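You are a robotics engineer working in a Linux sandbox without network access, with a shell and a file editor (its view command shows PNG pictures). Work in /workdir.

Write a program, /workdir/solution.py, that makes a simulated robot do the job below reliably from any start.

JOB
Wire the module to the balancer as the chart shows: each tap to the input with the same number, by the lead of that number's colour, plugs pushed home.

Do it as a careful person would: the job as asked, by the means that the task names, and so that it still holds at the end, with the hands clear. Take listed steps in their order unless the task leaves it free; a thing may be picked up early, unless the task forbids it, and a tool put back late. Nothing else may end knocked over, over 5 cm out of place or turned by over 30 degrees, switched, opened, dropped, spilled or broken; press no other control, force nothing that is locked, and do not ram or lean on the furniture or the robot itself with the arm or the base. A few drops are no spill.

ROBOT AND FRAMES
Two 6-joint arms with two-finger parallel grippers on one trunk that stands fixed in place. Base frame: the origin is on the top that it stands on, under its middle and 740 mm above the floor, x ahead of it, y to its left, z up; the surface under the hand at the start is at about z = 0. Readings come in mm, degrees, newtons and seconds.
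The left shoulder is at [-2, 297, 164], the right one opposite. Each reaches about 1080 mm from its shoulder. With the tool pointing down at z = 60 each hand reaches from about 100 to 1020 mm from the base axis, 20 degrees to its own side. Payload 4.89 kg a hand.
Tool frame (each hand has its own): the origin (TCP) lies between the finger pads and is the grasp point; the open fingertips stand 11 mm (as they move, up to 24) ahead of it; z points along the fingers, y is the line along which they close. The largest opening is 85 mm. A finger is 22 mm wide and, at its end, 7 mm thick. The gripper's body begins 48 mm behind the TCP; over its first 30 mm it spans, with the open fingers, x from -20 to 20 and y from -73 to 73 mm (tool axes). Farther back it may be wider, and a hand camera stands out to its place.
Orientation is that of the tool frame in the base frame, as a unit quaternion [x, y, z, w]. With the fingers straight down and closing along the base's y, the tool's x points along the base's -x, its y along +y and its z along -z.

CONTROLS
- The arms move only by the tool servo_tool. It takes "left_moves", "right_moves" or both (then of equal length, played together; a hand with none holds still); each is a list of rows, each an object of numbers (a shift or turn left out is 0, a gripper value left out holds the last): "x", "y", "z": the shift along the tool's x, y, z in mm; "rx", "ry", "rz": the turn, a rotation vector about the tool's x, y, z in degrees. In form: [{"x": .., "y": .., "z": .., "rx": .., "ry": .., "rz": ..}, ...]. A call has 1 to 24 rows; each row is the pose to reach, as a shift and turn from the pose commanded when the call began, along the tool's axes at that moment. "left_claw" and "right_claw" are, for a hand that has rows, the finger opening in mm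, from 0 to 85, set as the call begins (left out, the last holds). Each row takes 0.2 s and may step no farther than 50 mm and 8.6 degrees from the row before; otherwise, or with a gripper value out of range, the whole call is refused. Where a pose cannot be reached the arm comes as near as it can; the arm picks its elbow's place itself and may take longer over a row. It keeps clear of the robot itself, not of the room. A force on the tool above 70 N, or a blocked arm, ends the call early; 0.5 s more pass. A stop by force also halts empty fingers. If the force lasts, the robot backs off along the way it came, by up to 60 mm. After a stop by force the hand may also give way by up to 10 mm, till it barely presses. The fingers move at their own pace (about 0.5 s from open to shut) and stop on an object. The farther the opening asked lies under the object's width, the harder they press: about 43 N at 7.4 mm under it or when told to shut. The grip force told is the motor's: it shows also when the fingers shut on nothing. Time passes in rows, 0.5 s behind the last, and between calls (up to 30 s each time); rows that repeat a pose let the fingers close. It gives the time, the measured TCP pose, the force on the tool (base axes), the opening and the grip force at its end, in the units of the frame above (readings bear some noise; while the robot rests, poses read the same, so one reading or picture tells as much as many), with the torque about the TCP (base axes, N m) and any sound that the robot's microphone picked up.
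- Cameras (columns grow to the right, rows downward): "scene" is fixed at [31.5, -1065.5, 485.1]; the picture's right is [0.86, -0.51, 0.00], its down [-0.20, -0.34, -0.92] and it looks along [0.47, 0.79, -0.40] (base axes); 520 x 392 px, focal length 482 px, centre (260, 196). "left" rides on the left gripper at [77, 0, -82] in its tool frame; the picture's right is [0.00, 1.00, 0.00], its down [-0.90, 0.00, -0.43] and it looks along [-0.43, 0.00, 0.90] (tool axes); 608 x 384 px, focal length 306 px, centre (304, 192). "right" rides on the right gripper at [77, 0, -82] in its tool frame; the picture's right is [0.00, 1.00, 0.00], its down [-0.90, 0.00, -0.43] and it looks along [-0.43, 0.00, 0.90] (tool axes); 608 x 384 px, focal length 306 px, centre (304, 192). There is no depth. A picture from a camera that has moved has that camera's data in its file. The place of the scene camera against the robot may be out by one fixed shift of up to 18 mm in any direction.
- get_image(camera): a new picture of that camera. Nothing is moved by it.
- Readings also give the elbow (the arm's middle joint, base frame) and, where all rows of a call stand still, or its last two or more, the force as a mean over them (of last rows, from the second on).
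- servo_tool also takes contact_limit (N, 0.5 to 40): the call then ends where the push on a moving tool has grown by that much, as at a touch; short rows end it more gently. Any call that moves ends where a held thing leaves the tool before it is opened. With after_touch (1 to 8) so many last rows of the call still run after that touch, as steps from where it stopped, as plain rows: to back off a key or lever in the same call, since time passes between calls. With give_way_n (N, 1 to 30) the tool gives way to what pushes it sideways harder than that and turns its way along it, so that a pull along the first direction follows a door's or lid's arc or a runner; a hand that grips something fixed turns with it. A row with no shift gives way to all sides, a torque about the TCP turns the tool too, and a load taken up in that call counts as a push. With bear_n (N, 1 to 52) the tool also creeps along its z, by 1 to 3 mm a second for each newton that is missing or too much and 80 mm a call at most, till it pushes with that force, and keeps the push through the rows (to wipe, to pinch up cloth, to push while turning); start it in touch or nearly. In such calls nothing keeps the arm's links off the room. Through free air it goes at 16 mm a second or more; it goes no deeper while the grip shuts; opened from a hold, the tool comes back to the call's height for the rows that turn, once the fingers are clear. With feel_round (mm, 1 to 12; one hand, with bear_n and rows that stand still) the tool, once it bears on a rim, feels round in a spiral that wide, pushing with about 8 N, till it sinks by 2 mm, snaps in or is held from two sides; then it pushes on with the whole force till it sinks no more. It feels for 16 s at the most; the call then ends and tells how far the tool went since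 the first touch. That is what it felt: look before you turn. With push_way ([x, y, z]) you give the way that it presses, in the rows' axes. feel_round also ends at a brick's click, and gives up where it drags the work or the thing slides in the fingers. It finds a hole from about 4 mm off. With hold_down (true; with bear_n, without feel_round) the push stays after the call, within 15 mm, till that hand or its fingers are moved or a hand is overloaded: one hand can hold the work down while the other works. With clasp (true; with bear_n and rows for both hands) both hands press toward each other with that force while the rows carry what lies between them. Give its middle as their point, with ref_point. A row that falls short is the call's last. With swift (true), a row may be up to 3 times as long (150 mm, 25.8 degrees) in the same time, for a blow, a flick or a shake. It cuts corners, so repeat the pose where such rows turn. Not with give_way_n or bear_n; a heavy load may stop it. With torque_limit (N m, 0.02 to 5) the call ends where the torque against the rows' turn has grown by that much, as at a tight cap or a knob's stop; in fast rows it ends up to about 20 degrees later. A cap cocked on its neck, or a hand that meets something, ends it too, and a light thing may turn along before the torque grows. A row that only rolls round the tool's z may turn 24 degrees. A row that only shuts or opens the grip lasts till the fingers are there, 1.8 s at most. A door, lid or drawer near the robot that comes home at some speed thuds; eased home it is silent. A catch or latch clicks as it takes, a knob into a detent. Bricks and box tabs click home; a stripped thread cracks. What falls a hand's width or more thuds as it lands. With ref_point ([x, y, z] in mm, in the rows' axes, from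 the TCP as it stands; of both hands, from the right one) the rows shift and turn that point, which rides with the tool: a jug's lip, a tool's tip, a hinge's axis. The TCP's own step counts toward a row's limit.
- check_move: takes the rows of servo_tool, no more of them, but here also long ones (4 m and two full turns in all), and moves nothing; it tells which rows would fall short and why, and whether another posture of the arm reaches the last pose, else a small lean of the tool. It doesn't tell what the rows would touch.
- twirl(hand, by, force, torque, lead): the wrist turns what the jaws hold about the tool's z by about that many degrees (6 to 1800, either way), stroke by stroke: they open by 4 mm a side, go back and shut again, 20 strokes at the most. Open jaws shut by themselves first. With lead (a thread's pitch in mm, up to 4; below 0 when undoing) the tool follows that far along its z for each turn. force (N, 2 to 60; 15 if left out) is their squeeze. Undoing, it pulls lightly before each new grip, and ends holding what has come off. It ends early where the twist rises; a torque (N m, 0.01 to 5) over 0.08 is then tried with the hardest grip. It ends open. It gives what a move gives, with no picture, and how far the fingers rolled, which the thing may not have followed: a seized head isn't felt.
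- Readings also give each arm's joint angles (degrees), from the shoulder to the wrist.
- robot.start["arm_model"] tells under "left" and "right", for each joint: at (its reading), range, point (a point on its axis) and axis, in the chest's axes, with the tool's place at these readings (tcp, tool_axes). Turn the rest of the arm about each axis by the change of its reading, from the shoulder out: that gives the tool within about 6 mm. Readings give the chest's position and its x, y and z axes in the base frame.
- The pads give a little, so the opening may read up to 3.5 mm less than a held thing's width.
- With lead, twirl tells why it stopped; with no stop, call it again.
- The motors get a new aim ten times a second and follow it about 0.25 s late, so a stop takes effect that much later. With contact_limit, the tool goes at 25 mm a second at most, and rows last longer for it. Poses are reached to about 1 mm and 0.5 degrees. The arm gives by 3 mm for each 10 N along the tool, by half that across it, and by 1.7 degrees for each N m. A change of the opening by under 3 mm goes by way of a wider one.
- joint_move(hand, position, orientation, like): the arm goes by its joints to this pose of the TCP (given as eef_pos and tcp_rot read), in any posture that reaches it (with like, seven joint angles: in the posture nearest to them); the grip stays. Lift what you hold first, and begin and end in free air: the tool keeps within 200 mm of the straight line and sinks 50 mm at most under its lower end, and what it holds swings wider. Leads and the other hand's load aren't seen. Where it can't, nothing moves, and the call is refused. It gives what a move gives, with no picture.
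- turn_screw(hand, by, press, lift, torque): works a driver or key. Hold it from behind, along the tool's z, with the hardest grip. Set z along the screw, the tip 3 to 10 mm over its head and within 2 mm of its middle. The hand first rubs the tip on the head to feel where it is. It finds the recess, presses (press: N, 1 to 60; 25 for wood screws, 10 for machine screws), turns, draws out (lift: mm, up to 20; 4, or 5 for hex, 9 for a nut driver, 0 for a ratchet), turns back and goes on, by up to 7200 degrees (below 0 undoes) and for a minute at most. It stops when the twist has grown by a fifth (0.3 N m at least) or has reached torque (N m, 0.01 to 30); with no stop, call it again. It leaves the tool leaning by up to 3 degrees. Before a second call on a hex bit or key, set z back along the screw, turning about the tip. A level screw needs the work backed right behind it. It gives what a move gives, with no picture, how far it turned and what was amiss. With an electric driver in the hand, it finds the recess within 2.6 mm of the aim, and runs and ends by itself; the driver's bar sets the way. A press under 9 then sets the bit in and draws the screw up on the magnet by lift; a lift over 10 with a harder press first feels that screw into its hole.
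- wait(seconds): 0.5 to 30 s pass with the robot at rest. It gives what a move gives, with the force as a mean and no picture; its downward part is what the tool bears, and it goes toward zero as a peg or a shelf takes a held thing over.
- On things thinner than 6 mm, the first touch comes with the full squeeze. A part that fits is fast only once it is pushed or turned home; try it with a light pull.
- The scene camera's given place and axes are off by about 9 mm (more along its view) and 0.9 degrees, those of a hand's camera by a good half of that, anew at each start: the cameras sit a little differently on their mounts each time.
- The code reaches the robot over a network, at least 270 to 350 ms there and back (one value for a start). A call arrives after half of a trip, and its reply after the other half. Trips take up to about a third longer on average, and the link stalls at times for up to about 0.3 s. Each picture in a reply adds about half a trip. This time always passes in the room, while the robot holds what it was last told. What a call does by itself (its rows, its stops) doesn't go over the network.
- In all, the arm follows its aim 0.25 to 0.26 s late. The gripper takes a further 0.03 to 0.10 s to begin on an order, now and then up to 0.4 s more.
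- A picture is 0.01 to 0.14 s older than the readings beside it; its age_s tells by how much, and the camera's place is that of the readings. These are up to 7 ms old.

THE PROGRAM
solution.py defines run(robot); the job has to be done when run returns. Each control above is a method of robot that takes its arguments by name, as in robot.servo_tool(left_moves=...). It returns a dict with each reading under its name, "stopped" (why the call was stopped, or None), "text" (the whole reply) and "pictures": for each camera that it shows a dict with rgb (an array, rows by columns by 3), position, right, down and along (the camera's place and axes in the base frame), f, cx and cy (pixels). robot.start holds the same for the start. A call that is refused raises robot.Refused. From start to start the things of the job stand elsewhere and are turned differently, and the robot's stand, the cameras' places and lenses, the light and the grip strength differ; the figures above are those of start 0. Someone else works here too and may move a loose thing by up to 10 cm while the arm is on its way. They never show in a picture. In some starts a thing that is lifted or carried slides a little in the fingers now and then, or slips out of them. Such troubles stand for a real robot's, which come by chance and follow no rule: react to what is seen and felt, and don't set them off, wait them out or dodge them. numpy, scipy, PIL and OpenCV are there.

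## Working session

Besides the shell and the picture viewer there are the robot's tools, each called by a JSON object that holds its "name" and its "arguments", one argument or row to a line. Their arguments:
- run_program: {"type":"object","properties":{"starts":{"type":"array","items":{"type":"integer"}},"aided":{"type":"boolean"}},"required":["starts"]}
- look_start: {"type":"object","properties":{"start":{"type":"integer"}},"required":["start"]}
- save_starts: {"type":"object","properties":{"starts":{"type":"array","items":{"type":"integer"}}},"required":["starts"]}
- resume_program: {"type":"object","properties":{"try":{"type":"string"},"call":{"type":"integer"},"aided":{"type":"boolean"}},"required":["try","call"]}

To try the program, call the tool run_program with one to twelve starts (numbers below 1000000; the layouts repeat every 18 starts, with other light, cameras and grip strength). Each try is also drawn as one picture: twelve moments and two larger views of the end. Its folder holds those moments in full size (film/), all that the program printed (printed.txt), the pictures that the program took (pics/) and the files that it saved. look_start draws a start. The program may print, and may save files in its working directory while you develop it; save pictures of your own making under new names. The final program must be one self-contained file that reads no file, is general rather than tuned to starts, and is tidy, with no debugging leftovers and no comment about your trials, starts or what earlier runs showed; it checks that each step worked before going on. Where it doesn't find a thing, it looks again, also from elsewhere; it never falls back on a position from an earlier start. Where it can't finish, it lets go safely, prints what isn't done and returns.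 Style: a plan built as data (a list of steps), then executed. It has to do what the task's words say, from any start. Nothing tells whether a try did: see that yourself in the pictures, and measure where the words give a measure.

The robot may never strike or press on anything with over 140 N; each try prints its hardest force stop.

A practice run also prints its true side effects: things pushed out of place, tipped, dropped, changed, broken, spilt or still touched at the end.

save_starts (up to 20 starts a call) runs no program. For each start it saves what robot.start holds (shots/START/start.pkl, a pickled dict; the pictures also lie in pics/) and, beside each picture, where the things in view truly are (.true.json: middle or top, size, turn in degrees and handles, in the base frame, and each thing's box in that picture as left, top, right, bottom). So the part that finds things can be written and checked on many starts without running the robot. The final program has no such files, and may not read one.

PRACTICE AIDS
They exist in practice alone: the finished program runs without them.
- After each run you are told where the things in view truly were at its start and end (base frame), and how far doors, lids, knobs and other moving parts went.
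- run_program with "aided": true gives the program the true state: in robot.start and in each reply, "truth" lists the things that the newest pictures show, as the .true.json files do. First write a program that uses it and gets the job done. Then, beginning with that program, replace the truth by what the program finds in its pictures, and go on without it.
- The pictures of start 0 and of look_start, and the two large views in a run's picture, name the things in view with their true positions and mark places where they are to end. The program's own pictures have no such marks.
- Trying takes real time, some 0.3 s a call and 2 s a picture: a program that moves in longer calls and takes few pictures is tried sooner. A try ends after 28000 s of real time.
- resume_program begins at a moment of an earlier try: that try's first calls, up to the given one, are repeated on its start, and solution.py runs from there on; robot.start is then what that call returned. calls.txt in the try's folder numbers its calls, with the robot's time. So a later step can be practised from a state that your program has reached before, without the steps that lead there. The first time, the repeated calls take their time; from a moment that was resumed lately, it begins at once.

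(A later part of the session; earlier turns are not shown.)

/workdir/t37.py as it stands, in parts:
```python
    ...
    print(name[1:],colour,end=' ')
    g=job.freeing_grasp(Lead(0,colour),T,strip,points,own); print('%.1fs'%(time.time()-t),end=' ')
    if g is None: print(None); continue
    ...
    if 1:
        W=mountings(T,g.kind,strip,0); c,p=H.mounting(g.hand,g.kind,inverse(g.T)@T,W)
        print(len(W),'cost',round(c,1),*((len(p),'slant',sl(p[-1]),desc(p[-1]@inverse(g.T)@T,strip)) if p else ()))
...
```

```bash
cd /workdir && sed -i 's/g=job.freeing_grasp(Lead(0,colour),T,strip,points,own)/L=Lead(0,colour); tug=L.next_tug(strip,T[:3,3]); g=job.freeing_grasp(L,T,strip,tug,points,own)/; s/mountings(T,g.kind,strip,0)/mountings(T,g.kind,strip,tug)/' t37.py && cat lib.py && timeout 300 python3 t37.py | head -20; sed -n 80,140p fake.py
```

```text
import glob as _g
for _p in sorted(_g.glob('/workdir/src/p*.py')): exec(compile(open(_p).read(),_p,'exec'))
17_start1 green 0.9s ends right slant 34 merit -10 30 cost 2.6 18 slant 27 roll 38 pin(out 0.39 up -0.08) y.along 0.30
17_start2 yellow 0.9s ends left slant 5 merit 4 30 cost 5.8 22 slant 30 roll 9 pin(out -0.87 up 0.13) y.along 0.21
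17_start3 white 1.1s length right slant 6 merit 18 30 cost 3.1 18 slant 53 roll 28 pin(out 0.11 up 0.02) y.along 0.07
17_start3 yellow 0.9s length right slant 17 merit 11 30 cost 2.7 18 slant 47 roll 35 pin(out -0.01 up 0.05) y.along 0.05
17_start5 white 1.0s length left slant 3 merit 7 30 cost 2.8 19 slant 47 roll 34 pin(out 0.07 up 0.02) y.along 0.03
17_start9 blue 2.9s length right slant 5 merit -2 30 cost 4.4 20 slant 25 roll 7 pin(out -0.15 up -0.02) y.along 0.03
15_start8 black 1.4s length left slant 19 merit 17 30 cost 2.2 18 slant 42 roll 44 pin(out 0.17 up -0.06) y.along 0.16
15_start12 green 5.4s length right slant 36 merit 16 30 cost 4.2 18 slant 60 roll 10 pin(out 0.34 up -0.01) y.along 0.05
                            T = shifted(T, -UP * e[2]); p['T'] = T @ p['grip']; p['socket'] = key; text += 'heard: snap\n'; stopped = 'limit'
                    if far > 345 and m['socket'] is None and m['T'][2, 2] > -0.9:
                        w.lay(m, p['T'][:3, 3] + unit(m['T'][:3, 3] - p['T'][:3, 3]) * 345)
                    elif far > 375: w.note('TAUT', p['colour'], round(far), STACK[-3:])
                elif p['socket'] and w.width[h] == 0:
                    e = carry(T, UP * TIP) - carry(p['T'], -UP * 16)
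                    if np.hypot(*e[:2]) < 5 and e[2] < 0: T = shifted(T, -UP * e[2]); stopped = 'limit'
            w.at[h] = T
            if stopped: break
        w.cmd[h] = w.at[h]
        return w.reply(text, stopped)
class FakeView(View):
    def __getstate__(v): return {}
    def __init__(v, hand, rig):
        v.hand, v.f, v.middle = hand, 306, np.array([304, 192.]); v.rgb = BLANK[..., :3]; v.shares = BLANK; v.known_depth = FAR; v.told = rig.at[hand] @ CAMERA_IN_TOOL; v.correct(np.eye(4), np.zeros(3))
BLANK, FAR = np.zeros((384, 608, 10), np.uint8), np.full((384, 608), np.inf, np.float32)
def look(b, hand, T=None):
    if T is not None: b.rig.travel(hand, T)
    W.t += 0.6; W.pics += 1; return FakeView(hand, b.rig)
World.pics = 0; Bench.look = look
lib.find_row = lambda views, name: W.rows[name].copy()
lib.calibrate = lambda views, rows: ({h: (np.eye(4), np.zeros(3)) for h in HANDS}, rows, 0.1)
FakeView.mat = np.ones(3); lib.paint_table = lambda m: 1
def read_chart(b): b.chart = W.chart; b.furnish(); return list(COLOURS)
Bench.read_chart = read_chart
Bench.row_seen = lambda b, v, box: W.rows[box].copy(); Bench.label_seen = lambda b, v: W.rows['module'].copy()
def seen(views, c): return [p for p in W.plugs if p['colour'] == c and any(v.sees(p['T'][:3, 3]) for v in views)]
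Bench.spots = lambda b, views, c, least=1: [(p['T'][:3, 3] + 1.5, 0.5) for p in seen(views, c)]
Bench.standing_spots = lambda b, views, c: [h for h in b.holes() + UP * 16 for p in seen(views, c) if distance(h, p['T'][:3, 3]) < 4]
def nearest(c, point): return min((p for p in W.plugs if p['colour'] == c), key=lambda p: distance(p['T'][:3, 3], point))
lib.fit_plug = lambda views, c, point, things, strips, holes: Fit(nearest(c, point)['T'], 0.8, 0.1)
def fit_held(views, c, tool, grip, kind):
    p = nearest(c, tool[:3, 3]); return inverse(tool) @ p['T'], 0.7
lib.fit_held = fit_held
lib.clutter = lambda views, T, c, reach: (nearest(c, T[:3, 3])['pts'], nearest(c, T[:3, 3])['own'])
STACK = []
def traced(cls, name, show=None):
    f = getattr(cls, name)
    def g(self, *a):
        STACK.append(name)
        if VERB and show: print(f'{W.t:.0f}', name, *show(self, *a))
        if name == 'seize': W.target = nearest(a[2], a[1][:3, 3]); W.kinds.append(a[0].kind)
        if name == 'shut': W.want = (W.target, a[1])
        t = time.process_time()
        try: return f(self, *a)
        except Trouble as e:
            if name in ('hand_over', 'insert', 'tow', 'press'): pickle.dump((JOB, a), open(f'/workdir/v/fail_{SEED}_{W.t:.0f}_{name}.pkl', 'wb'))
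            raise
        finally:
            if name in ('park', 'travel') and time.process_time() - t > 2.5:
                r = JOB.rig; print(f'{W.t:.0f} slow', STACK[-3:], a[0], round(time.process_time() - t), [(r.aim[h][:3, 3], (r.aim[h][:3, 2] * 10)) for h in HANDS]); pickle.dump((JOB, a), open(f'/workdir/v/fail_{SEED}_{W.t:.0f}_{name}.pkl', 'wb'))
            STACK.pop(); CPU[name] = CPU.get(name, 0) + time.process_time() - t
    setattr(cls, name, g)
for n in ('shut', 'receive', 'inspect', 'press', 'approach', 'withdraw', 'meetings'): traced(Handler, n)
traced(Handler, 'push_in', lambda s, home: (int(heading(home)), int(s.hold.winding(s.rig.at[s.hold.hand])[0])))
for n in ('park', 'travel'): traced(Rig, n)
traced(Job, 'choose'); traced(Job, 'study'); traced(Job, 'connect', lambda s, l, *a: ('====', l.colour)); traced(Job, 'free', lambda s, l, *a: ('====', l.colour))
traced(Handler, 'seize', lambda s, g, T, c, co, a: (g.kind, g.hand, round(g.merit, 1), T[:3, 3], a)); traced(Handler, 'hand_over', lambda *a: ()); traced(Handler, 'insert', lambda s, k: (k,)); traced(Handler, 'put_down', lambda s, p, o: (p,)); traced(Handler, 'give_up', lambda *a: ()); traced(Handler, 'tow', lambda *a: ())
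_travel = Rig.travel
def parts(rig, hand, P, opening, other):
    own = posture(hand, P, opening); return np.array([room_gap(own, rig.solids, 8), self_gap(own), arms_gap(own, other), own.slack])
```

{"name": "run_program", "arguments": {
  "starts": [7,10,11,13,15,17,6,1,19,5,23],
  "aided": true
}}

```text
start 7: the program ran to its end; ended at 3002 s after 1472 calls; force stops 0; side effects: tap lead black a is still touched; picture: runs/033_start7/film.png
truly, at the start (base frame, mm): black lead middle [290.0, 293.0, 19.0]; black plug middle [480.0, 301.0, 31.0], turned 90.0 degrees; black plug middle [164.0, 311.0, 8.0], turned -143.0 degrees; brown lead middle [357.0, 419.0, 8.0]; brown plug middle [480.0, 343.0, 31.0], turned 90.0 degrees; brown plug middle [207.0, 390.0, 7.0], turned 38.0 degrees; red lead middle [257.0, 110.0, 3.0]; red plug middle [386.0, 71.0, 8.0], turned -168.0 degrees; orange lead middle [278.0, 232.0, 11.0]; orange plug middle [381.0, 202.0, 7.0], turned -113.0 degrees; orange plug middle [171.0, 224.0, 8.0], turned -56.0 degrees; yellow lead middle [370.0, -318.0, 12.0]; yellow plug middle [480.0, -259.0, 31.0], turned 90.0 degrees; yellow plug middle [260.0, -259.0, 31.0], turned 90.0 degrees; green lead middle [388.0, -151.0, 9.0]; green plug middle [515.0, -166.0, 7.0], turned -115.0 degrees
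truly, at the end (base frame, mm): black lead middle [336.0, 116.0, 104.0]; black plug middle [274.0, 109.0, 125.0], turned -1.0 degrees; black plug middle [465.0, 109.0, 107.0], turned -101.0 degrees; brown lead middle [313.0, 90.0, 66.0]; brown plug middle [275.0, 78.0, 62.0], turned 91.0 degrees; brown plug middle [465.0, 78.0, 107.0], turned -90.0 degrees; red lead middle [437.0, 102.0, 117.0]; red plug middle [403.0, 96.0, 8.0], turned 27.0 degrees; red plug middle [465.0, 47.0, 108.0], turned -140.0 degrees; orange lead middle [392.0, -31.0, 73.0]; orange plug middle [275.0, 16.0, 62.0], turned -84.0 degrees; orange plug middle [465.0, 16.0, 107.0], turned -94.0 degrees; yellow lead middle [346.0, -9.0, 68.0]; yellow plug middle [275.0, -15.0, 62.0], turned -90.0 degrees; yellow plug middle [465.0, -15.0, 107.0], turned -90.0 degrees; green lead middle [336.0, -59.0, 85.0]
dev time limit

start 10: the program ran to its end; ended at 3004 s after 1489 calls; force stops 0; side effects: tap lead white a is still touched; picture: runs/033_start10/film.png
truly, at the start (base frame, mm): black lead middle [307.0, 293.0, 17.0]; black plug middle [480.0, 251.0, 31.0], turned 90.0 degrees; black plug middle [207.0, 272.0, 7.0], turned 8.0 degrees; brown lead middle [335.0, 355.0, 8.0]; brown plug middle [480.0, 293.0, 31.0], turned 90.0 degrees; brown plug middle [174.0, 324.0, 7.0], turned 31.0 degrees; red lead middle [295.0, 122.0, 13.0]; red plug middle [392.0, 122.0, 7.0], turned -76.0 degrees; red plug middle [174.0, 77.0, 8.0], turned -16.0 degrees; orange lead middle [330.0, 215.0, 14.0]; orange plug middle [480.0, 209.0, 31.0], turned 90.0 degrees; orange plug middle [211.0, 197.0, 8.0], turned -81.0 degrees; yellow lead middle [329.0, -323.0, 17.0]; yellow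 plug middle [480.0, -309.0, 31.0], turned 90.0 degrees; yellow plug middle [217.0, -283.0, 8.0], turned 60.0 degrees; green lead middle [290.0, -238.0, 15.0]
truly, at the end (base frame, mm): black lead middle [391.0, 72.0, 46.0]; black plug middle [275.0, 58.0, 62.0], turned -77.0 degrees; black plug middle [462.0, 53.0, 107.0], turned -99.0 degrees; brown lead middle [376.0, 28.0, 45.0]; brown plug middle [275.0, 27.0, 62.0], turned -80.0 degrees; brown plug middle [455.0, 23.0, 107.0], turned -102.0 degrees; red lead middle [390.0, -13.0, 115.0]; red plug middle [275.0, -3.0, 62.0], turned -74.0 degrees; red plug middle [448.0, -7.0, 107.0], turned -106.0 degrees; orange lead middle [381.0, -24.0, 60.0]; orange plug middle [275.0, -34.0, 62.0], turned -91.0 degrees; orange plug middle [441.0, -38.0, 107.0], turned -100.0 degrees; yellow lead middle [398.0, -75.0, 96.0]; yellow plug middle [275.0, -65.0, 62.0], turned -89.0 degrees; yellow plug middle [435.0, -68.0, 107.0], turned -104.0 degrees; green lead middle [385.0, -128.0, 88.0]
dev time limit

start 11: the program did not end by itself; ended at 1601 s after 775 calls; force stops 0; side effects: the physics blew up; pressed on bench with the arm or base; pressed on cell tray with the arm or base; pressed on bench pallet tray1 with the arm or base; pressed on bench pallet tray2 with the arm or base; pressed on bench pallet tray3 with the arm or base; picture: runs/033_start11/film.png
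truly, at the start (base frame, mm): black lead middle [328.0, 351.0, 19.0]; black plug middle [480.0, 301.0, 31.0], turned 90.0 degrees; black plug middle [236.0, 304.0, 31.0], turned -118.0 degrees; brown lead middle [368.0, 382.0, 11.0]; brown plug middle [531.0, 303.0, 8.0], turned -158.0 degrees; brown plug middle [243.0, 411.0, 7.0], turned 120.0 degrees; red lead middle [356.0, 226.0, 8.0]; red plug middle [375.0, 155.0, 7.0], turned -167.0 degrees; red plug middle [321.0, 173.0, 7.0], turned -2.0 degrees; orange lead middle [343.0, 249.0, 17.0]; orange plug middle [504.0, 254.0, 31.0], turned 94.0 degrees; orange plug middle [237.0, 234.0, 31.0], turned -19.0 degrees; yellow lead middle [302.0, -283.0, 22.0]; yellow plug middle [480.0, -259.0, 31.0], turned 90.0 degrees; yellow plug middle [199.0, -285.0, 7.0], turned -9.0 degrees; green lead middle [274.0, -51.0, 36.0]

start 13: the program ran to its end; ended at 3000 s after 1675 calls; force stops 21, the hardest at 98 N; side effects: tap chart on the floor; tap lead white b is still touched; tap lead white is still touched; picture: runs/033_start13/film.png
truly, at the start (base frame, mm): black lead middle [426.0, 313.0, 18.0]; black plug middle [547.0, 286.0, 7.0], turned -98.0 degrees; black plug middle [260.0, 301.0, 31.0], turned 90.0 degrees; brown lead middle [417.0, 423.0, 4.0]; brown plug middle [572.0, 388.0, 7.0], turned 139.0 degrees; brown plug middle [278.0, 388.0, 7.0], turned -46.0 degrees; red lead middle [437.0, 268.0, 13.0]; red plug middle [540.0, 192.0, 7.0], turned 89.0 degrees; red plug middle [336.0, 199.0, 7.0], turned 13.0 degrees; orange lead middle [398.0, 323.0, 15.0]; orange plug middle [522.0, 261.0, 14.0], turned 2.0 degrees; orange plug middle [260.0, 259.0, 31.0],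 turned 90.0 degrees; yellow lead middle [474.0, -250.0, 14.0]; yellow plug middle [613.0, -328.0, 7.0], turned -132.0 degrees; yellow plug middle [339.0, -197.0, 12.0], turned 78.0 degrees; green lead middle [364.0, -210.0, 10.0]
truly, at the end (base frame, mm): black lead middle [292.0, 191.0, 14.0]; black plug middle [260.0, 301.0, 31.0], turned 23.0 degrees; brown lead middle [358.0, -5.0, 54.0]; brown plug middle [450.0, 55.0, 107.0], turned -87.0 degrees; red lead middle [413.0, 107.0, 41.0]; red plug middle [537.0, 169.0, 7.0], turned -29.0 degrees; red plug middle [450.0, 24.0, 107.0], turned -100.0 degrees; orange lead middle [366.0, -8.0, 37.0]; orange plug middle [397.0, -120.0, 26.0], turned -172.0 degrees; orange plug middle [451.0, -7.0, 107.0], turned -110.0 degrees; yellow lead middle [465.0, -300.0, 18.0]; yellow plug middle [443.0, -351.0, 7.0], turned 64.0 degrees; yellow plug middle [393.0, -222.0, 11.0], turned -7.0 degrees; green lead middle [364.0, -210.0, 10.0]; green plug middle [451.0, -163.0, 8.0], turned -38.0 degrees; green plug middle [258.0, -183.0, 7.0], turned -103.0 degrees
dev time limit

start 15: the program ran to its end; ended at 3001 s after 1432 calls; force stops 1, the hardest at 70 N; side effects: tap lead red a is still touched; picture: runs/033_start15/film.png
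truly, at the start (base frame, mm): black lead middle [224.0, 165.0, 13.0]; black plug middle [396.0, 229.0, 7.0], turned -170.0 degrees; black plug middle [125.0, 109.0, 9.0], turned -113.0 degrees; brown lead middle [327.0, 370.0, 15.0]; brown plug middle [496.0, 406.0, 7.0], turned -52.0 degrees; brown plug middle [213.0, 352.0, 8.0], turned -11.0 degrees; red lead middle [369.0, 238.0, 15.0]; red plug middle [493.0, 180.0, 19.0], turned 39.0 degrees; red plug middle [223.0, 220.0, 16.0], turned -88.0 degrees; orange lead middle [359.0, 261.0, 23.0]; orange plug middle [507.0, 248.0, 30.0], turned -76.0 degrees; orange plug middle [196.0, 244.0, 7.0], turned 76.0 degrees; yellow lead middle [294.0, -254.0, 22.0]; yellow plug middle [480.0, -259.0, 31.0], turned 90.0 degrees; yellow plug middle [169.0, -256.0, 7.0], turned -41.0 degrees; green lead middle [310.0, -224.0, 15.0]
truly, at the end (base frame, mm): black lead middle [325.0, 147.0, 62.0]; black plug middle [275.0, 108.0, 65.0], turned -1.0 degrees; black plug middle [445.0, 129.0, 107.0], turned -94.0 degrees; brown lead middle [350.0, 113.0, 73.0]; brown plug middle [275.0, 77.0, 62.0], turned 99.0 degrees; brown plug middle [444.0, 98.0, 107.0], turned -91.0 degrees; red lead middle [361.0, 220.0, 18.0]; red plug middle [491.0, 181.0, 20.0], turned -26.0 degrees; red plug middle [223.0, 220.0, 17.0], turned -115.0 degrees; orange lead middle [315.0, 83.0, 71.0]; orange plug middle [275.0, 16.0, 62.0], turned -82.0 degrees; orange plug middle [442.0, 36.0, 107.0], turned -91.0 degrees; yellow lead middle [385.0, -54.0, 80.0]; yellow plug middle [275.0, -15.0, 62.0], turned -100.0 degrees; yellow plug middle [441.0, 5.0, 107.0], turned -93.0 degrees; green lead middle [391.0, -84.0, 70.0]
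dev time limit

start 17: the program did not end by itself; ended at 1372 s after 659 calls; force stops 0; side effects: the physics blew up; tap lead red is still touched; tap lead orange is still touched; tap lead yellow is still touched; tap lead green is still touched; pressed on the robot itself with the arm or base; picture: runs/033_start17/film.png
truly, at the start (base frame, mm): black lead middle [356.0, 278.0, 15.0]; black plug middle [496.0, 241.0, 8.0], turned -139.0 degrees; black plug middle [210.0, 251.0, 31.0], turned 90.0 degrees; brown lead middle [366.0, 370.0, 16.0]; brown plug middle [460.0, 376.0, 7.0], turned -25.0 degrees; brown plug middle [204.0, 341.0, 7.0], turned -82.0 degrees; red lead middle [441.0, 205.0, 14.0]; red plug middle [576.0, 232.0, 7.0], turned 82.0 degrees; red plug middle [359.0, 147.0, 8.0], turned -63.0 degrees; orange lead middle [400.0, 190.0, 21.0]; orange plug middle [517.0, 206.0, 8.0], turned -15.0 degrees; orange plug middle [210.0, 209.0, 31.0], turned 90.0 degrees; yellow lead middle [376.0, -309.0, 17.0]; yellow plug middle [523.0, -259.0, 7.0], turned 151.0 degrees; yellow plug middle [210.0, -309.0, 31.0], turned 90.0 degrees; green lead middle [411.0, -191.0, 15.0]

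start 6: the program ran to its end; ended at 2625 s after 1407 calls; force stops 0; side effects: none; picture: runs/033_start6/film.png
truly, at the start (base frame, mm): black lead middle [295.0, 518.0, 18.0]; black plug middle [480.0, 501.0, 31.0], turned 90.0 degrees; black plug middle [173.0, 547.0, 8.0], turned -144.0 degrees; brown lead middle [385.0, 598.0, 10.0]; brown plug middle [523.0, 576.0, 8.0], turned -105.0 degrees; brown plug middle [267.0, 684.0, 7.0], turned -116.0 degrees; red lead middle [273.0, 428.0, 16.0]; red plug middle [332.0, 397.0, 8.0], turned -100.0 degrees; red plug middle [214.0, 361.0, 7.0], turned -157.0 degrees; orange lead middle [343.0, 511.0, 14.0]; orange plug middle [480.0, 459.0, 31.0], turned 90.0 degrees; orange plug middle [198.0, 468.0, 8.0], turned 30.0 degrees; yellow lead middle [343.0, -109.0, 14.0]; yellow plug middle [480.0, -59.0, 31.0], turned 90.0 degrees; yellow plug middle [205.0, -42.0, 8.0], turned -53.0 degrees; green lead middle [318.0, -26.0, 19.0]
truly, at the end (base frame, mm): black lead middle [400.0, 362.0, 54.0]; black plug middle [275.0, 308.0, 62.0], turned -75.0 degrees; black plug middle [430.0, 327.0, 107.0], turned 59.0 degrees; brown lead middle [359.0, 296.0, 76.0]; brown plug middle [433.0, 296.0, 107.0], turned 16.0 degrees; brown plug middle [275.0, 278.0, 62.0], turned 92.0 degrees; red lead middle [355.0, 285.0, 45.0]; red plug middle [275.0, 246.0, 62.0], turned -89.0 degrees; red plug middle [435.0, 265.0, 107.0], turned -85.0 degrees; orange lead middle [379.0, 264.0, 73.0]; orange plug middle [275.0, 216.0, 62.0], turned -91.0 degrees; orange plug middle [438.0, 234.0, 107.0], turned -107.0 degrees; yellow lead middle [370.0, 146.0, 47.0]; yellow plug middle [275.0, 185.0, 62.0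], turned -89.0 degrees; yellow plug middle [440.0, 203.0, 107.0], turned -86.0 degrees; green lead middle [377.0, 114.0, 59.0]
All eight leads are wired.

start 1: the program ran to its end; ended at 311 s after 174 calls; force stops 0; side effects: none; picture: runs/033_start1/film.png
truly, at the start (base frame, mm): black lead middle [288.0, 301.0, 16.0]; black plug middle [430.0, 251.0, 31.0], turned 90.0 degrees; black plug middle [164.0, 235.0, 7.0], turned 8.0 degrees; brown lead middle [287.0, 331.0, 15.0]; brown plug middle [430.0, 293.0, 31.0], turned 90.0 degrees; red lead middle [269.0, 188.0, 10.0]; red plug middle [356.0, 199.0, 7.0], turned 41.0 degrees; red plug middle [151.0, 150.0, 7.0], turned -149.0 degrees; orange lead middle [298.0, 238.0, 12.0]; orange plug middle [430.0, 209.0, 31.0], turned 90.0 degrees; orange plug middle [185.0, 183.0, 31.0], turned 57.0 degrees; yellow lead middle [377.0, -319.0, 19.0]; yellow plug middle [501.0, -306.0, 7.0], turned 117.0 degrees; yellow plug middle [210.0, -309.0, 31.0], turned 90.0 degrees; green lead middle [318.0, -304.0, 11.0]; green plug middle [397.0, -316.0, 12.0], turned -63.0 degrees
truly, at the end (base frame, mm): black lead middle [288.0, 301.0, 16.0]; black plug middle [430.0, 251.0, 31.0], turned 90.0 degrees; black plug middle [164.0, 235.0, 7.0], turned 8.0 degrees; brown lead middle [287.0, 331.0, 15.0]; brown plug middle [430.0, 293.0, 31.0], turned 90.0 degrees; brown plug middle [150.0, 283.0, 8.0], turned 55.0 degrees; red lead middle [269.0, 188.0, 10.0]; red plug middle [356.0, 199.0, 7.0], turned 41.0 degrees; red plug middle [151.0, 150.0, 7.0], turned -149.0 degrees; orange lead middle [298.0, 238.0, 12.0]; orange plug middle [430.0, 209.0, 31.0], turned 90.0 degrees;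 orange plug middle [185.0, 183.0, 31.0], turned 57.0 degrees; yellow lead middle [360.0, -343.0, 18.0]; yellow plug middle [480.0, -305.0, 8.0], turned 126.0 degrees; yellow plug middle [210.0, -309.0, 31.0], turned 71.0 degrees; green lead middle [348.0, -224.0, 66.0]

start 19: the program ran to its end; ended at 756 s after 442 calls; force stops 0; side effects: none; picture: runs/033_start19/film.png
truly, at the start (base frame, mm): black lead middle [288.0, 301.0, 16.0]; black plug middle [430.0, 251.0, 31.0], turned 90.0 degrees; brown lead middle [287.0, 331.0, 15.0]; brown plug middle [430.0, 293.0, 31.0], turned 90.0 degrees; red lead middle [269.0, 188.0, 10.0]; red plug middle [356.0, 199.0, 7.0], turned 41.0 degrees; orange lead middle [298.0, 238.0, 12.0]; orange plug middle [430.0, 209.0, 31.0], turned 90.0 degrees; yellow lead middle [377.0, -319.0, 19.0]; yellow plug middle [501.0, -306.0, 7.0], turned 117.0 degrees; yellow plug middle [210.0, -309.0, 31.0], turned 90.0 degrees; green lead middle [318.0, -304.0, 11.0]; green plug middle [397.0, -316.0, 12.0], turned -63.0 degrees; green plug middle [293.0, -188.0, 7.0], turned 81.0 degrees; blue lead middle [335.0, -439.0, 7.0]; blue plug middle [477.0, -441.0, 11.0], turned 114.0 degrees
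truly, at the end (base frame, mm): black lead middle [288.0, 301.0, 16.0]; black plug middle [430.0, 251.0, 31.0], turned 90.0 degrees; black plug middle [164.0, 235.0, 7.0], turned 8.0 degrees; brown lead middle [287.0, 331.0, 15.0]; brown plug middle [430.0, 293.0, 31.0], turned 90.0 degrees; brown plug middle [150.0, 283.0, 8.0], turned 55.0 degrees; red lead middle [269.0, 188.0, 10.0]; red plug middle [356.0, 199.0, 7.0], turned 41.0 degrees; red plug middle [151.0, 150.0, 7.0], turned -149.0 degrees; orange lead middle [298.0, 238.0, 12.0]; orange plug middle [430.0, 209.0, 31.0], turned 90.0 degrees; orange plug middle [185.0, 183.0, 31.0], turned 57.0 degrees; yellow lead middle [385.0, -313.0, 18.0]; yellow plug middle [531.0, -301.0, 7.0], turned -25.0 degrees; yellow plug middle [211.0, -309.0, 31.0], turned 90.0 degrees; green lead middle [349.0, -265.0, 15.0]

start 5: the program did not end by itself; ended at 579 s after 292 calls; force stops 0; side effects: the physics blew up; pressed on the robot itself with the arm or base; pressed on bench with the arm or base; pressed on cell tray with the arm or base; pressed on bench pallet tray1 with the arm or base; pressed on bench pallet tray2 with the arm or base; picture: runs/033_start5/film.png
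truly, at the start (base frame, mm): black lead middle [320.0, 410.0, 12.0]; black plug middle [430.0, 351.0, 31.0], turned 90.0 degrees; black plug middle [210.0, 351.0, 31.0], turned 90.0 degrees; brown lead middle [383.0, 424.0, 10.0]; brown plug middle [490.0, 370.0, 7.0], turned -149.0 degrees; brown plug middle [210.0, 393.0, 31.0], turned 90.0 degrees; red lead middle [367.0, 302.0, 18.0]; red plug middle [359.0, 233.0, 8.0], turned -35.0 degrees; red plug middle [263.0, 280.0, 7.0], turned 25.0 degrees; orange lead middle [370.0, 322.0, 18.0]; orange plug middle [504.0, 297.0, 7.0], turned -111.0 degrees; orange plug middle [210.0, 309.0, 31.0], turned 90.0 degrees; yellow lead middle [271.0, -248.0, 21.0]; yellow plug middle [430.0, -209.0, 31.0], turned 90.0 degrees; yellow plug middle [131.0, -208.0, 7.0], turned -20.0 degrees; green lead middle [272.0, -205.0, 20.0]

start 23: the program ran to its end; ended at 1047 s after 553 calls; force stops 0; side effects: none; picture: runs/033_start23/film.png
truly, at the start (base frame, mm): black lead middle [320.0, 410.0, 12.0]; black plug middle [430.0, 351.0, 31.0], turned 90.0 degrees; black plug middle [210.0, 351.0, 31.0], turned 90.0 degrees; brown lead middle [383.0, 424.0, 10.0]; brown plug middle [490.0, 371.0, 7.0], turned -149.0 degrees; brown plug middle [210.0, 393.0, 31.0], turned 90.0 degrees; red lead middle [367.0, 302.0, 18.0]; red plug middle [359.0, 233.0, 8.0], turned -35.0 degrees; red plug middle [263.0, 280.0, 7.0], turned 25.0 degrees; orange lead middle [370.0, 322.0, 18.0]; orange plug middle [504.0, 297.0, 7.0], turned -111.0 degrees; orange plug middle [210.0, 309.0, 31.0], turned 90.0 degrees; yellow lead middle [271.0, -248.0, 21.0]; yellow plug middle [430.0, -209.0, 31.0],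 turned 90.0 degrees; yellow plug middle [131.0, -208.0, 7.0], turned -20.0 degrees; green lead middle [272.0, -205.0, 20.0]
truly, at the end (base frame, mm): black lead middle [320.0, 410.0, 12.0]; black plug middle [430.0, 351.0, 31.0], turned 90.0 degrees; black plug middle [210.0, 351.0, 31.0], turned 90.0 degrees; brown lead middle [383.0, 424.0, 10.0]; brown plug middle [490.0, 371.0, 7.0], turned -149.0 degrees; brown plug middle [210.0, 393.0, 31.0], turned 90.0 degrees; red lead middle [367.0, 302.0, 18.0]; red plug middle [359.0, 233.0, 8.0], turned -35.0 degrees; red plug middle [263.0, 280.0, 7.0], turned 25.0 degrees; orange lead middle [370.0, 322.0, 18.0]; orange plug middle [504.0, 297.0, 7.0], turned -111.0 degrees; orange plug middle [210.0, 309.0, 31.0], turned 90.0 degrees; yellow lead middle [278.0, -297.0, 19.0]; yellow plug middle [429.0, -209.0, 32.0], turned 97.0 degrees; yellow plug middle [117.0, -360.0, 9.0], turned 142.0 degrees; green lead middle [271.0, -206.0, 19.0]
```

```bash
cd /workdir; echo 033 > cur; for s in 1 19 5 23; do echo "=== $s"; grep -E "pull |RESULT|slack|PRINT" runs/033_start$s/log.txt | cut -c1-420; done
```

```text
=== 1
89#54     pull ends [0. 0. 1.] 13N:1.3/1.0 12N:2.2/2.0 17N:3.2/3.0 19N:4.3/4.0 H20N:4.6/4.0 X0N:12.6/-19.0 w 22.0
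160#91     pull sides [0. 0. 1.] 13N:1.1/1.0 16N:2.5/2.0 17N:3.7/4.0 H16N:4.1/4.0 19N:5.6/5.0 21N:6.6/6.0 25N:8.3/7.0 26N:9.4/8.0 30N:11.6/9.0 H29N:11.7/9.0 30N:12.8/10.0 31N:14.8/10.0 33N:16.8/10.0 32N:18.0/10.0 X2N:26.8/-11.0 w 4.5
233#132     pull length [0. 0. 1.] 7N:1.0/1.0 9N:2.4/3.0 10N:4.3/4.0 10N:4.7/5.0 14N:5.9/6.0 15N:7.1/7.0 17N:7.8/8.0 H17N:7.8/8.0 18N:9.2/9.0 20N:10.0/10.0 22N:11.3/11.0 23N:12.3/12.0 X1N:24.9/-28.0 w 40.5
289#166     pull ends [-0.7 -0.   0.7] 1N:3.5/3.5 1N:8.0/8.5 1N:11.7/12.0 2N:15.8/16.3 1N:19.5/19.8 1N:23.7/24.0 1N:27.6/27.6 1N:32.0/31.8 1N:35.6/35.4 1N:40.0/40.3 0N:44.5/44.5 1N:48.4/48.8 w 31.6
304#170 RESULT green FREED
=== 19
66#46 PRINT wire lead: the fingers shut to 21.3 mm
110#73     pull ends [0. 0. 1.] 16N:0.7/0.0 21N:0.9/1.0 X0N:9.5/-21.0 w 21.5
165#107     pull ends [0. 0. 1.] 10N:0.8/1.0 11N:1.3/1.0 13N:1.9/2.0 14N:2.5/3.0 15N:3.6/3.0 14N:6.6/5.0 X1N:18.3/-17.0 w 22.4
222#144     pull sides [-0.7 -0.   0.7] 7N:2.5/2.1 12N:4.4/3.5 17N:6.0/5.7 19N:7.6/6.4 22N:9.2/7.1 23N:10.7/7.8 23N:13.2/7.8 4N:18.6/1.4 9N:20.3/2.8 15N:21.8/4.2 19N:23.3/4.9 X1N:29.6/-2.1 w 4.8
279#179     pull sides [-0.   0.7  0.7] 13N:1.9/1.4 16N:2.3/2.1 19N:3.3/2.8 20N:4.7/3.5 21N:7.4/6.4 25N:8.4/7.8 25N:9.9/7.8 29N:11.6/9.9 21N:17.3/9.2 X1N:23.4/-5.7 w 4.7
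329#209     pull ends [0. 0. 1.] 8N:1.4/2.0 6N:2.0/2.0 14N:5.4/5.0 15N:6.3/6.0 17N:7.9/7.0 19N:9.6/8.0 X1N:16.7/-14.0 w 22.1
394#246     pull sides [ 0.  -0.7  0.7] 11N:0.5/1.4 2N:1.4/2.1 9N:2.7/3.5 12N:3.5/4.2 15N:4.8/5.7 19N:6.2/7.1 22N:7.1/7.1 24N:8.3/7.8 24N:10.1/7.8 26N:11.4/8.5 24N:13.7/7.8 23N:16.6/7.1 20N:18.7/5.7 X1N:28.4/-13.4 w 4.8
431#267 PRINT wire lead: the fingers shut to 41.2 mm
471#286 PRINT wire lead: the fingers shut to 17.4 mm
518#309 PRINT wire lead: the fingers shut to 18.1 mm
600#355     pull sides [0. 0. 1.] 9N:0.5/0.0 9N:0.9/1.0 9N:1.5/1.0 11N:2.1/2.0 11N:3.0/3.0 12N:3.5/3.0 15N:3.9/4.0 17N:5.1/5.0 17N:5.6/5.0 20N:6.6/6.0 22N:7.3/7.0 23N:7.8/7.0 25N:8.8/8.0 27N:9.5/9.0 30N:10.1/9.0 31N:10.7/9.0 31N:12.1/10.0 30N:14.0/10.0 29N:16.0/9.0 X0N:35.7/-13.0 w 3.4
664#395     pull sides [ 0.  -0.9  0.4] 17N:1.0/1.3 17N:2.8/1.3 16N:4.5/2.2 17N:6.0/3.1 17N:8.2/4.0 17N:10.0/4.9 16N:11.7/4.9 19N:12.9/4.9 17N:14.8/4.9 20N:16.5/4.9 20N:19.0/5.8 X0N:29.0/-11.6 w 4.5
726#434     pull length [0.9 0.  0.4] 9N:0.6/0.0 8N:2.3/2.2 5N:5.1/4.9 3N:9.8/8.9 2N:14.2/14.3 0N:18.2/17.4 1N:22.8/21.9 1N:27.1/26.4 1N:29.8/30.0 1N:33.6/33.1 1N:38.2/38.0 1N:41.8/41.1 1N:45.6/45.2 w 51.1
749#438 RESULT green FREED
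=== 5
84#54     pull length [0. 0. 1.] 14N:0.8/nan 16N:2.4/nan X2N:11.7/nan w 40.4
275#150     pull length [-0.7 -0.   0.7] 6N:3.0/nan 8N:5.9/nan 10N:7.7/nan 17N:7.8/nan X1N:14.1/nan w 39.7
392#207     pull length [0. 0. 1.] 7N:3.3/nan 14N:4.4/nan 13N:6.8/nan X1N:14.7/nan w 40.5
495#254     pull sides [ 0.  -0.7  0.7] 6N:3.2/nan 14N:5.3/nan 18N:6.6/nan H18N:6.7/nan 20N:8.3/nan 24N:9.5/nan 27N:10.7/nan 29N:11.6/nan H33N:11.7/nan 33N:12.9/nan 35N:14.8/nan 35N:16.5/nan 39N:18.0/nan 40N:19.2/nan H42N:19.3/nan 49N:21.6/nan X3N:31.9/nan w 20.0
579#292     pull sides [0.7 0.  0.7] 5N:2.5/nan 5N:4.8/nan 16N:6.6/nan 19N:8.0/nan H19N:7.8/nan 22N:9.3/nan 24N:10.2/nan 25N:11.4/nan 31N:12.1/nan H29N:12.2/nan 34N:13.6/nan 36N:15.1/nan 42N:15.6/nan H3639N:140.7/nan w 0.1
=== 23
107#62     pull length [0. 0. 1.] 11N:2.1/nan X0N:10.4/nan w 40.6
172#95     pull length [0. 0. 1.] 3N:3.3/nan X2N:7.6/nan w 40.7
235#127     pull length [0. 0. 1.] 9N:2.5/nan 10N:3.4/nan 18N:4.2/nan 14N:6.7/nan 15N:8.5/nan X1N:15.0/nan w 40.1
292#160     pull sides [-0.7 -0.   0.7] 11N:1.3/nan 10N:2.7/nan 11N:3.5/nan 12N:5.3/nan 12N:6.9/nan 14N:8.3/nan 12N:10.1/nan X1N:19.0/nan w 4.5
336#183 PRINT wire lead: the fingers shut to 40.4 mm
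423#235     pull sides [0. 0. 1.] 7N:1.9/nan 10N:2.2/nan 12N:2.7/nan 11N:2.9/nan 11N:2.9/nan 11N:3.0/nan 10N:3.0/nan 14N:4.4/nan 11N:4.7/nan 16N:6.2/nan 14N:6.6/nan 14N:6.7/nan 14N:6.9/nan 14N:7.4/nan 13N:7.8/nan 13N:8.3/nan 16N:9.6/nan 17N:11.7/nan 11N:13.8/nan 8N:14.5/nan 7N:14.4/nan 9N:14.4/nan 9N:14.4/nan 9N:14.8/nan 8N:15.9/nan X1N:21.5/nan w 4.0
508#278     pull sides [ 0.  -0.7  0.7] 11N:2.6/nan 13N:3.9/nan 15N:4.6/nan 16N:6.2/nan 13N:7.6/nan 19N:9.5/nan 13N:12.2/nan 14N:14.0/nan 19N:14.9/nan 12N:19.9/nan 11N:22.8/nan 10N:25.2/nan 10N:27.5/nan 10N:28.9/nan X1N:33.5/nan w 3.3
581#316     pull sides [0.7 0.  0.7] 13N:1.8/nan 12N:3.7/nan 11N:4.8/nan 10N:7.0/nan 12N:8.3/nan 13N:9.5/nan 15N:11.4/nan 15N:12.5/nan 15N:15.4/nan X1N:24.7/nan w 3.9
644#351     pull sides [-0.9 -0.   0.4] 11N:2.2/nan 12N:3.1/nan 19N:4.3/nan 22N:5.6/nan 25N:6.9/nan 29N:8.2/nan 30N:9.5/nan 34N:10.6/nan 6N:19.1/nan 9N:22.0/nan X1N:26.0/nan w 4.1
726#397     pull sides [-0.   0.9  0.4] 7N:2.2/nan 9N:3.8/nan 14N:5.0/nan 16N:6.8/nan 17N:8.3/nan 22N:10.2/nan 23N:12.1/nan 24N:13.3/nan 27N:14.2/nan 29N:16.1/nan 31N:17.4/nan 32N:18.9/nan 33N:20.7/nan 29N:24.9/nan 26N:29.6/nan 26N:30.1/nan X1N:38.5/nan w 4.5
924#498     pull length [0.9 0.  0.4] 4N:1.8/nan 10N:3.1/nan 14N:3.5/nan 19N:4.0/nan 23N:4.4/nan 27N:4.7/nan 31N:5.2/nan 35N:5.5/nan 40N:5.7/nan 44N:5.9/nan 46N:6.4/nan 51N:6.6/nan 53N:6.7/nan 59N:7.2/nan w 50.6
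927#502     slack [2.  0.2 1.1] view 91
932#504 PRINT wire lead: its plug does not come to lie well
1020#545     pull length [0. 0. 1.] 8N:2.3/nan 1N:9.5/nan 2N:13.1/nan 1N:16.5/nan 0N:20.6/nan 1N:24.8/nan 1N:28.8/nan 0N:32.7/nan 1N:36.7/nan 1N:40.2/nan 1N:44.6/nan 1N:48.4/nan w 50.1
1038#549 RESULT white FREED
```

```bash
cd /workdir && for s in 6 7 10 11 15 17; do echo "=== $s"; grep -E "PRINT|HIGH|MISSING|cpu" runs/033_start$s/log.txt | cut -c1-120; done; for s in 11 17 5; do tail -8 runs/033_start$s/log.txt | cut -c1-250; done
```

```text
=== 6
268#135 PRINT wire lead 3: the fingers met something on the way in
410#201 PRINT wire lead 3: the fingers met something on the way in
437#217 PRINT wire lead 3: the fingers met something on the way in
466#233 PRINT wire lead 3: the fingers met something on the way in
482#244 PRINT wire lead 3: its plug cannot be taken where it lies
514#261 PRINT wire lead 2: the plug slipped in the left hand
1810#1001 PRINT wire lead 7: the fingers shut to 0.1 mm
2430#1296 press Socket(box='balancer', number=6) 2.45 HIGH
2625#1407 PRINT All eight leads are wired.
2625#1407 cpu 150.91 MB 260
=== 7
76#49 PRINT wire lead 4: the left hand was stopped on its way
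1543#742 PRINT wire lead 6: the plug slipped in the left hand
1579#763 PRINT wire lead 6: the fingers met something on the way in
2411#1141 press Socket(box='balancer', number=0) 1.97 HIGH
2456#1166 press Socket(box='balancer', number=5) 2.93 HIGH
2496#1189 press Socket(box='module', number=2) 2.37 HIGH
2596#1249 PRINT wire lead 3: the fingers met something on the way in
2627#1271 PRINT wire lead 3: the fingers met something on the way in
2674#1298 PRINT wire lead 3: the left hand was stopped on its way
2726#1327 PRINT wire lead 3: the fingers met something on the way in
2748#1344 PRINT wire lead 3: its plug cannot be taken where it lies
3001#1472 PRINT dev time limit
3001#1472 cpu 166.4 MB 279
=== 10
583#288 PRINT wire lead 2: the plug could not be handed over
815#404 PRINT wire lead 1: the fingers met something on the way in
853#425 PRINT wire lead 1: the fingers met something on the way in
1575#769 PRINT wire lead 7: the fingers shut to 0.3 mm
2751#1360 press Socket(box='balancer', number=7) 2.55 HIGH
2827#1403 press Socket(box='module', number=7) 2.45 HIGH
3004#1489 PRINT dev time limit
3004#1489 cpu 162.5 MB 247
=== 11
1600#775 PRINT wire lead 5: the plug slipped in the left hand
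=== 15
139#77 PRINT wire lead 4: the fingers met something on the way in
170#95 PRINT wire lead 4: the fingers met something on the way in
315#162 PRINT wire lead 4: the fingers met something on the way in
431#208 PRINT wire lead 4: the fingers met something on the way in
487#231 PRINT wire lead 4: the left hand was stopped on its way
763#363 PRINT wire lead 1: the plug slipped in the left hand
1856#882 PRINT wire lead 7: the plug slipped in the left hand
1893#902 PRINT wire lead 7: the fingers met something on the way in
2378#1140 PRINT wire lead 8: the fingers shut to 0.0 mm
3001#1432 PRINT dev time limit
3001#1432 cpu 209.51 MB 248
=== 17
1574#760   pushed 17.73 snap 0 F 8.5 boot 179 winding -7 view 153
1586#766   held yellow top [154, 155] q 0.26 tip moved [ 18.2  -1.  -17. ] deg 36.91 true-est [15.6  0.8 -5.2]
1592#769   gauge True 0.0
1600#775    . l [  421.5 -1189.9   200.6] F [-82618.2, -21547.7, 16885.7] w 5.4 the left upper arm leant on something, up to 463975 N stopped in row 1: the simulation cannot go on
1600#775   TROUBLE in insert : the plug slipped in the left hand
1600#775   TROUBLE in connect : the plug slipped in the left hand
1600#775 PRINT wire lead 5: the plug slipped in the left hand
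1600#775 give_up
1317#638 seize pin right merit 0.01 open 17 slant 11.99 wound 47 125 anchor None
1336#646    . r [ 520.9 -163.1   27.8] F [1.9, -0.1, 1.0] w 16.6 stopped in row 5 (right hand): LIMIT
1337#647 lift
1339#648 hand_over
1358#649 receive [ 397.2 -290.8  141.7]
1363#653   held green pin [137, 138] q 0.77 tip moved [-1.4 -0.8 -0.8] deg 4.2
1372#659    . l [  395.2 -2161.    197. ] F [-433465.9, 100836.4, 379757.3] w 47.7 stopped in row 1: the simulation cannot go on
1372#659   shut left top 47.7
520#268 free
520#268 seize sides right merit 21.5 open 26 slant 44.15 wound -1 -71 anchor [ 430.  -250.9   40. ]
548#275    . r [ 173.2 -267.2   46.7] F [3.3, -0.5, -4.5] w 13.0 stopped in row 4 (right hand): LIMIT
549#276   comes up False w 13.0
549#276 work_free [-17.3 -37.8   7.9] [0.7 0.  0.7] 0 13.0 F [ 1.5 -2.4  0.9]
550#278     mounted sides F [ 0.1 -2.8 -0.1] w 13.0 slant 44.15 true [nan nan nan] view 63
579#292    . r [  291.4 -1386.4   124. ] F [-456.8, 1978.5, 3020.0] w 0.1 stopped in row 1: the simulation cannot go on
579#292     pull sides [0.7 0.  0.7] 5N:2.5/nan 5N:4.8/nan 16N:6.6/nan 19N:8.0/nan H19N:7.8/nan 22N:9.3/nan 24N:10.2/nan 25N:11.4/nan 31N:12.1/nan H29N:12.2/nan 34N:13.6/nan 36N:15.1/nan 42N:15.6/nan H3639N:140.7/nan w 0.1
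```

```bash
cd /workdir
sed -n '/^233#/,$p' runs/033_start1/log.txt | grep -v "pull " | cut -c1-200; echo; sed -n '/^664#/,$p' runs/033_start19/log.txt | grep -v "pull " | cut -c1-200; echo; sed -n '/^726#/,$p' runs/033_start23/log.txt | grep -v "pull \|locate\|study\|free$" | cut -c1-200
```

```text
233#132    . l [ 411.5 -324.1   80.6] F [-0.6, 0.2, 0.3] w 40.5 heard: thud stopped in row 1 (left hand): the held thing left the tool
236#134 locate ===== green ['module', 'balancer'] stuck None pinched True
244#139 study [ 396.9 -314.4   25.3]
252#145   fit green [34, 35, 36] [ 398.  -319.9    8.8] q 0.96 lead 0.06 pin z 0.03 boot z 0.5 root -2.96 true-est [ 0.  -1.1  0.9]
252#145 free
252#145 seize ends right merit 4.14 open 40 slant 1.73 wound -137 -22 anchor None
262#149    . r [ 395.2 -319.    39.3] F [0.3, 0.8, 0.0] w 40.8 stopped in row 5 (right hand): LIMIT
265#151    . r [ 394.9 -318.5   43.5] F [-0.4, -2.4, -3.7] w 32.1 stopped in row 5 (right hand): LIMIT
266#152   comes up False w 32.1
266#152 work_free [-15.3  -0.8   8. ] [-0.7 -0.   0.7] 0 32.1 F [-1.8 -1.2 -1.4]
270#154     mounted ends F [0.3 0.3 0.5] w 31.6 slant 48.8 true [ 399. -331.   36.] view 37
289#166 put_down [ 328.7 -309.2    3. ]
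304#170 RESULT green FREED
310#174 cpu 17.83 MB 216

664#395    . r [ 399.6 -382.7   51.5] F [0.1, 0.1, 0.4] w 4.5 stopped in row 3 (right hand): the held thing left the tool
667#397 locate ===== green ['module', 'balancer'] stuck None pinched True
673#402 study [ 448.  -316.2   31. ]
683#409   fit green [87, 88, 89] [ 399.6 -324.1   19.8] q 0.68 lead 0.04 pin z 0.03 boot z -0.23 root -7.59 true-est [-5.5  0.1  5.9]
683#409 free
683#409 seize length right merit 9.99 open 58 slant 12.15 wound -146 20 anchor None
698#417    . r [ 389.6 -333.3   36.7] F [0.5, 0.0, -3.4] w 50.6 stopped in row 5 (right hand): LIMIT
700#418   comes up False w 50.6
700#418 work_free [-10.5  -1.1   4.3] [0.9 0.  0.4] 0 50.6 F [-0.6 -2.5 -0.2]
707#421     mounted length F [-1.4  1.7 10.2] w 51.1 slant 53.02 true [ 438. -332.   40.] view 90
726#434 put_down [ 296.4 -266.2    3. ]
749#438 RESULT green FREED
756#442 cpu 82.35 MB 219

726#397    . r [ 172.3 -227.6   55.1] F [1.0, 0.6, -0.1] w 4.5 heard: thud
746#411   fit white [77, 78, 79] [ 176.5 -278.6   12. ] q 0.75 lead 0.07 pin z 0.24 boot z 0.41 root -2.1
746#411 seize length left merit -4.7 open 58 slant 13.93 wound -80 23 anchor None
768#420    . l [ 172.9 -274.3   43.8] F [0.0, -3.2, -2.0] w 50.6 stopped in row 10 (left hand): LIMIT
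770#421   comes up False w 50.6
770#421 work_free [-16.7 -39.9  14.2] [0. 0. 1.] 90 50.6 F [1.  2.3 0.9]
772#422    . l [ 183.6 -275.3   49.7] F [0.4, 0.9, -0.9] w 40.4 heard: thud stopped in row 10 (left hand): the held thing left the tool
808#440    . l [ -30.6 -124.5  165.3] F [0.1, -0.1, 0.0] w 85.3 left hand out of reach, approached as far as the arm can: row 4 (row 4: the arm would meet the robot's body; short by 38.0 mm and 3.0 de
818#444   fit white [82, 83, 84] [ 176.4 -279.5   12.5] q 0.83 lead 0.05 pin z 0.3 boot z 0.31 root -2.28
818#444 seize length left merit -1.36 open 58 slant 17.68 wound 9 17 anchor [ 429.2 -250.7   40. ]
836#453    . l [ 169.2 -278.3   39.6] F [-0.4, 0.1, -0.5] w 51.6 stopped in row 8 (left hand): LIMIT
837#454   comes up False w 40.7
884#474   fit white [87, 88, 89] [ 176.4 -279.4   13.1] q 0.83 lead 0.04 pin z 0.26 boot z 0.3 root -2.2
884#474 seize length left merit -5.86 open 58 slant 19.39 wound 10 16 anchor [ 429.2 -250.7   40. ]
901#481    . l [ 173.4 -276.6   44.3] F [-0.3, -3.5, -2.6] w 51.0 stopped in row 9 (left hand): LIMIT
902#482   comes up False w 50.6
902#482 work_free [-17.3 -37.5  10. ] [0.9 0.  0.4] 0 50.6 F [ 1.8 -1.9  1.4]
903#484     mounted length F [ 1.3 -1.   1.2] w 50.6 slant 19.29 true [nan nan nan] view 90
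927#502     slack [2.  0.2 1.1] view 91
932#504 PRINT wire lead: its plug does not come to lie well
977#521   fit white [94, 95, 96] [ 176.4 -279.4   12.9] q 0.85 lead 0.05 pin z 0.25 boot z 0.32 root -2.22
977#521 seize length left merit 12.61 open 58 slant 14.39 wound 9 17 anchor [ 429.2 -250.7   40. ]
996#530    . l [ 167.2 -276.    29.7] F [-0.6, -1.9, -4.0] w 50.1 stopped in row 4 (left hand): LIMIT
997#531   comes up False w 50.1
997#531 work_free [-15.5 -39.2  10.9] [0. 0. 1.] 0 50.1 F [-2.4 -4.5 -5.1]
1002#533     mounted length F [-5.2 -1.5 -4.6] w 50.1 slant 52.13 true [nan nan nan] view 97
1020#545 put_down [ 288.1 -181.7    3. ]
1038#549 RESULT white FREED
1047#553 cpu 103.14 MB 219
```

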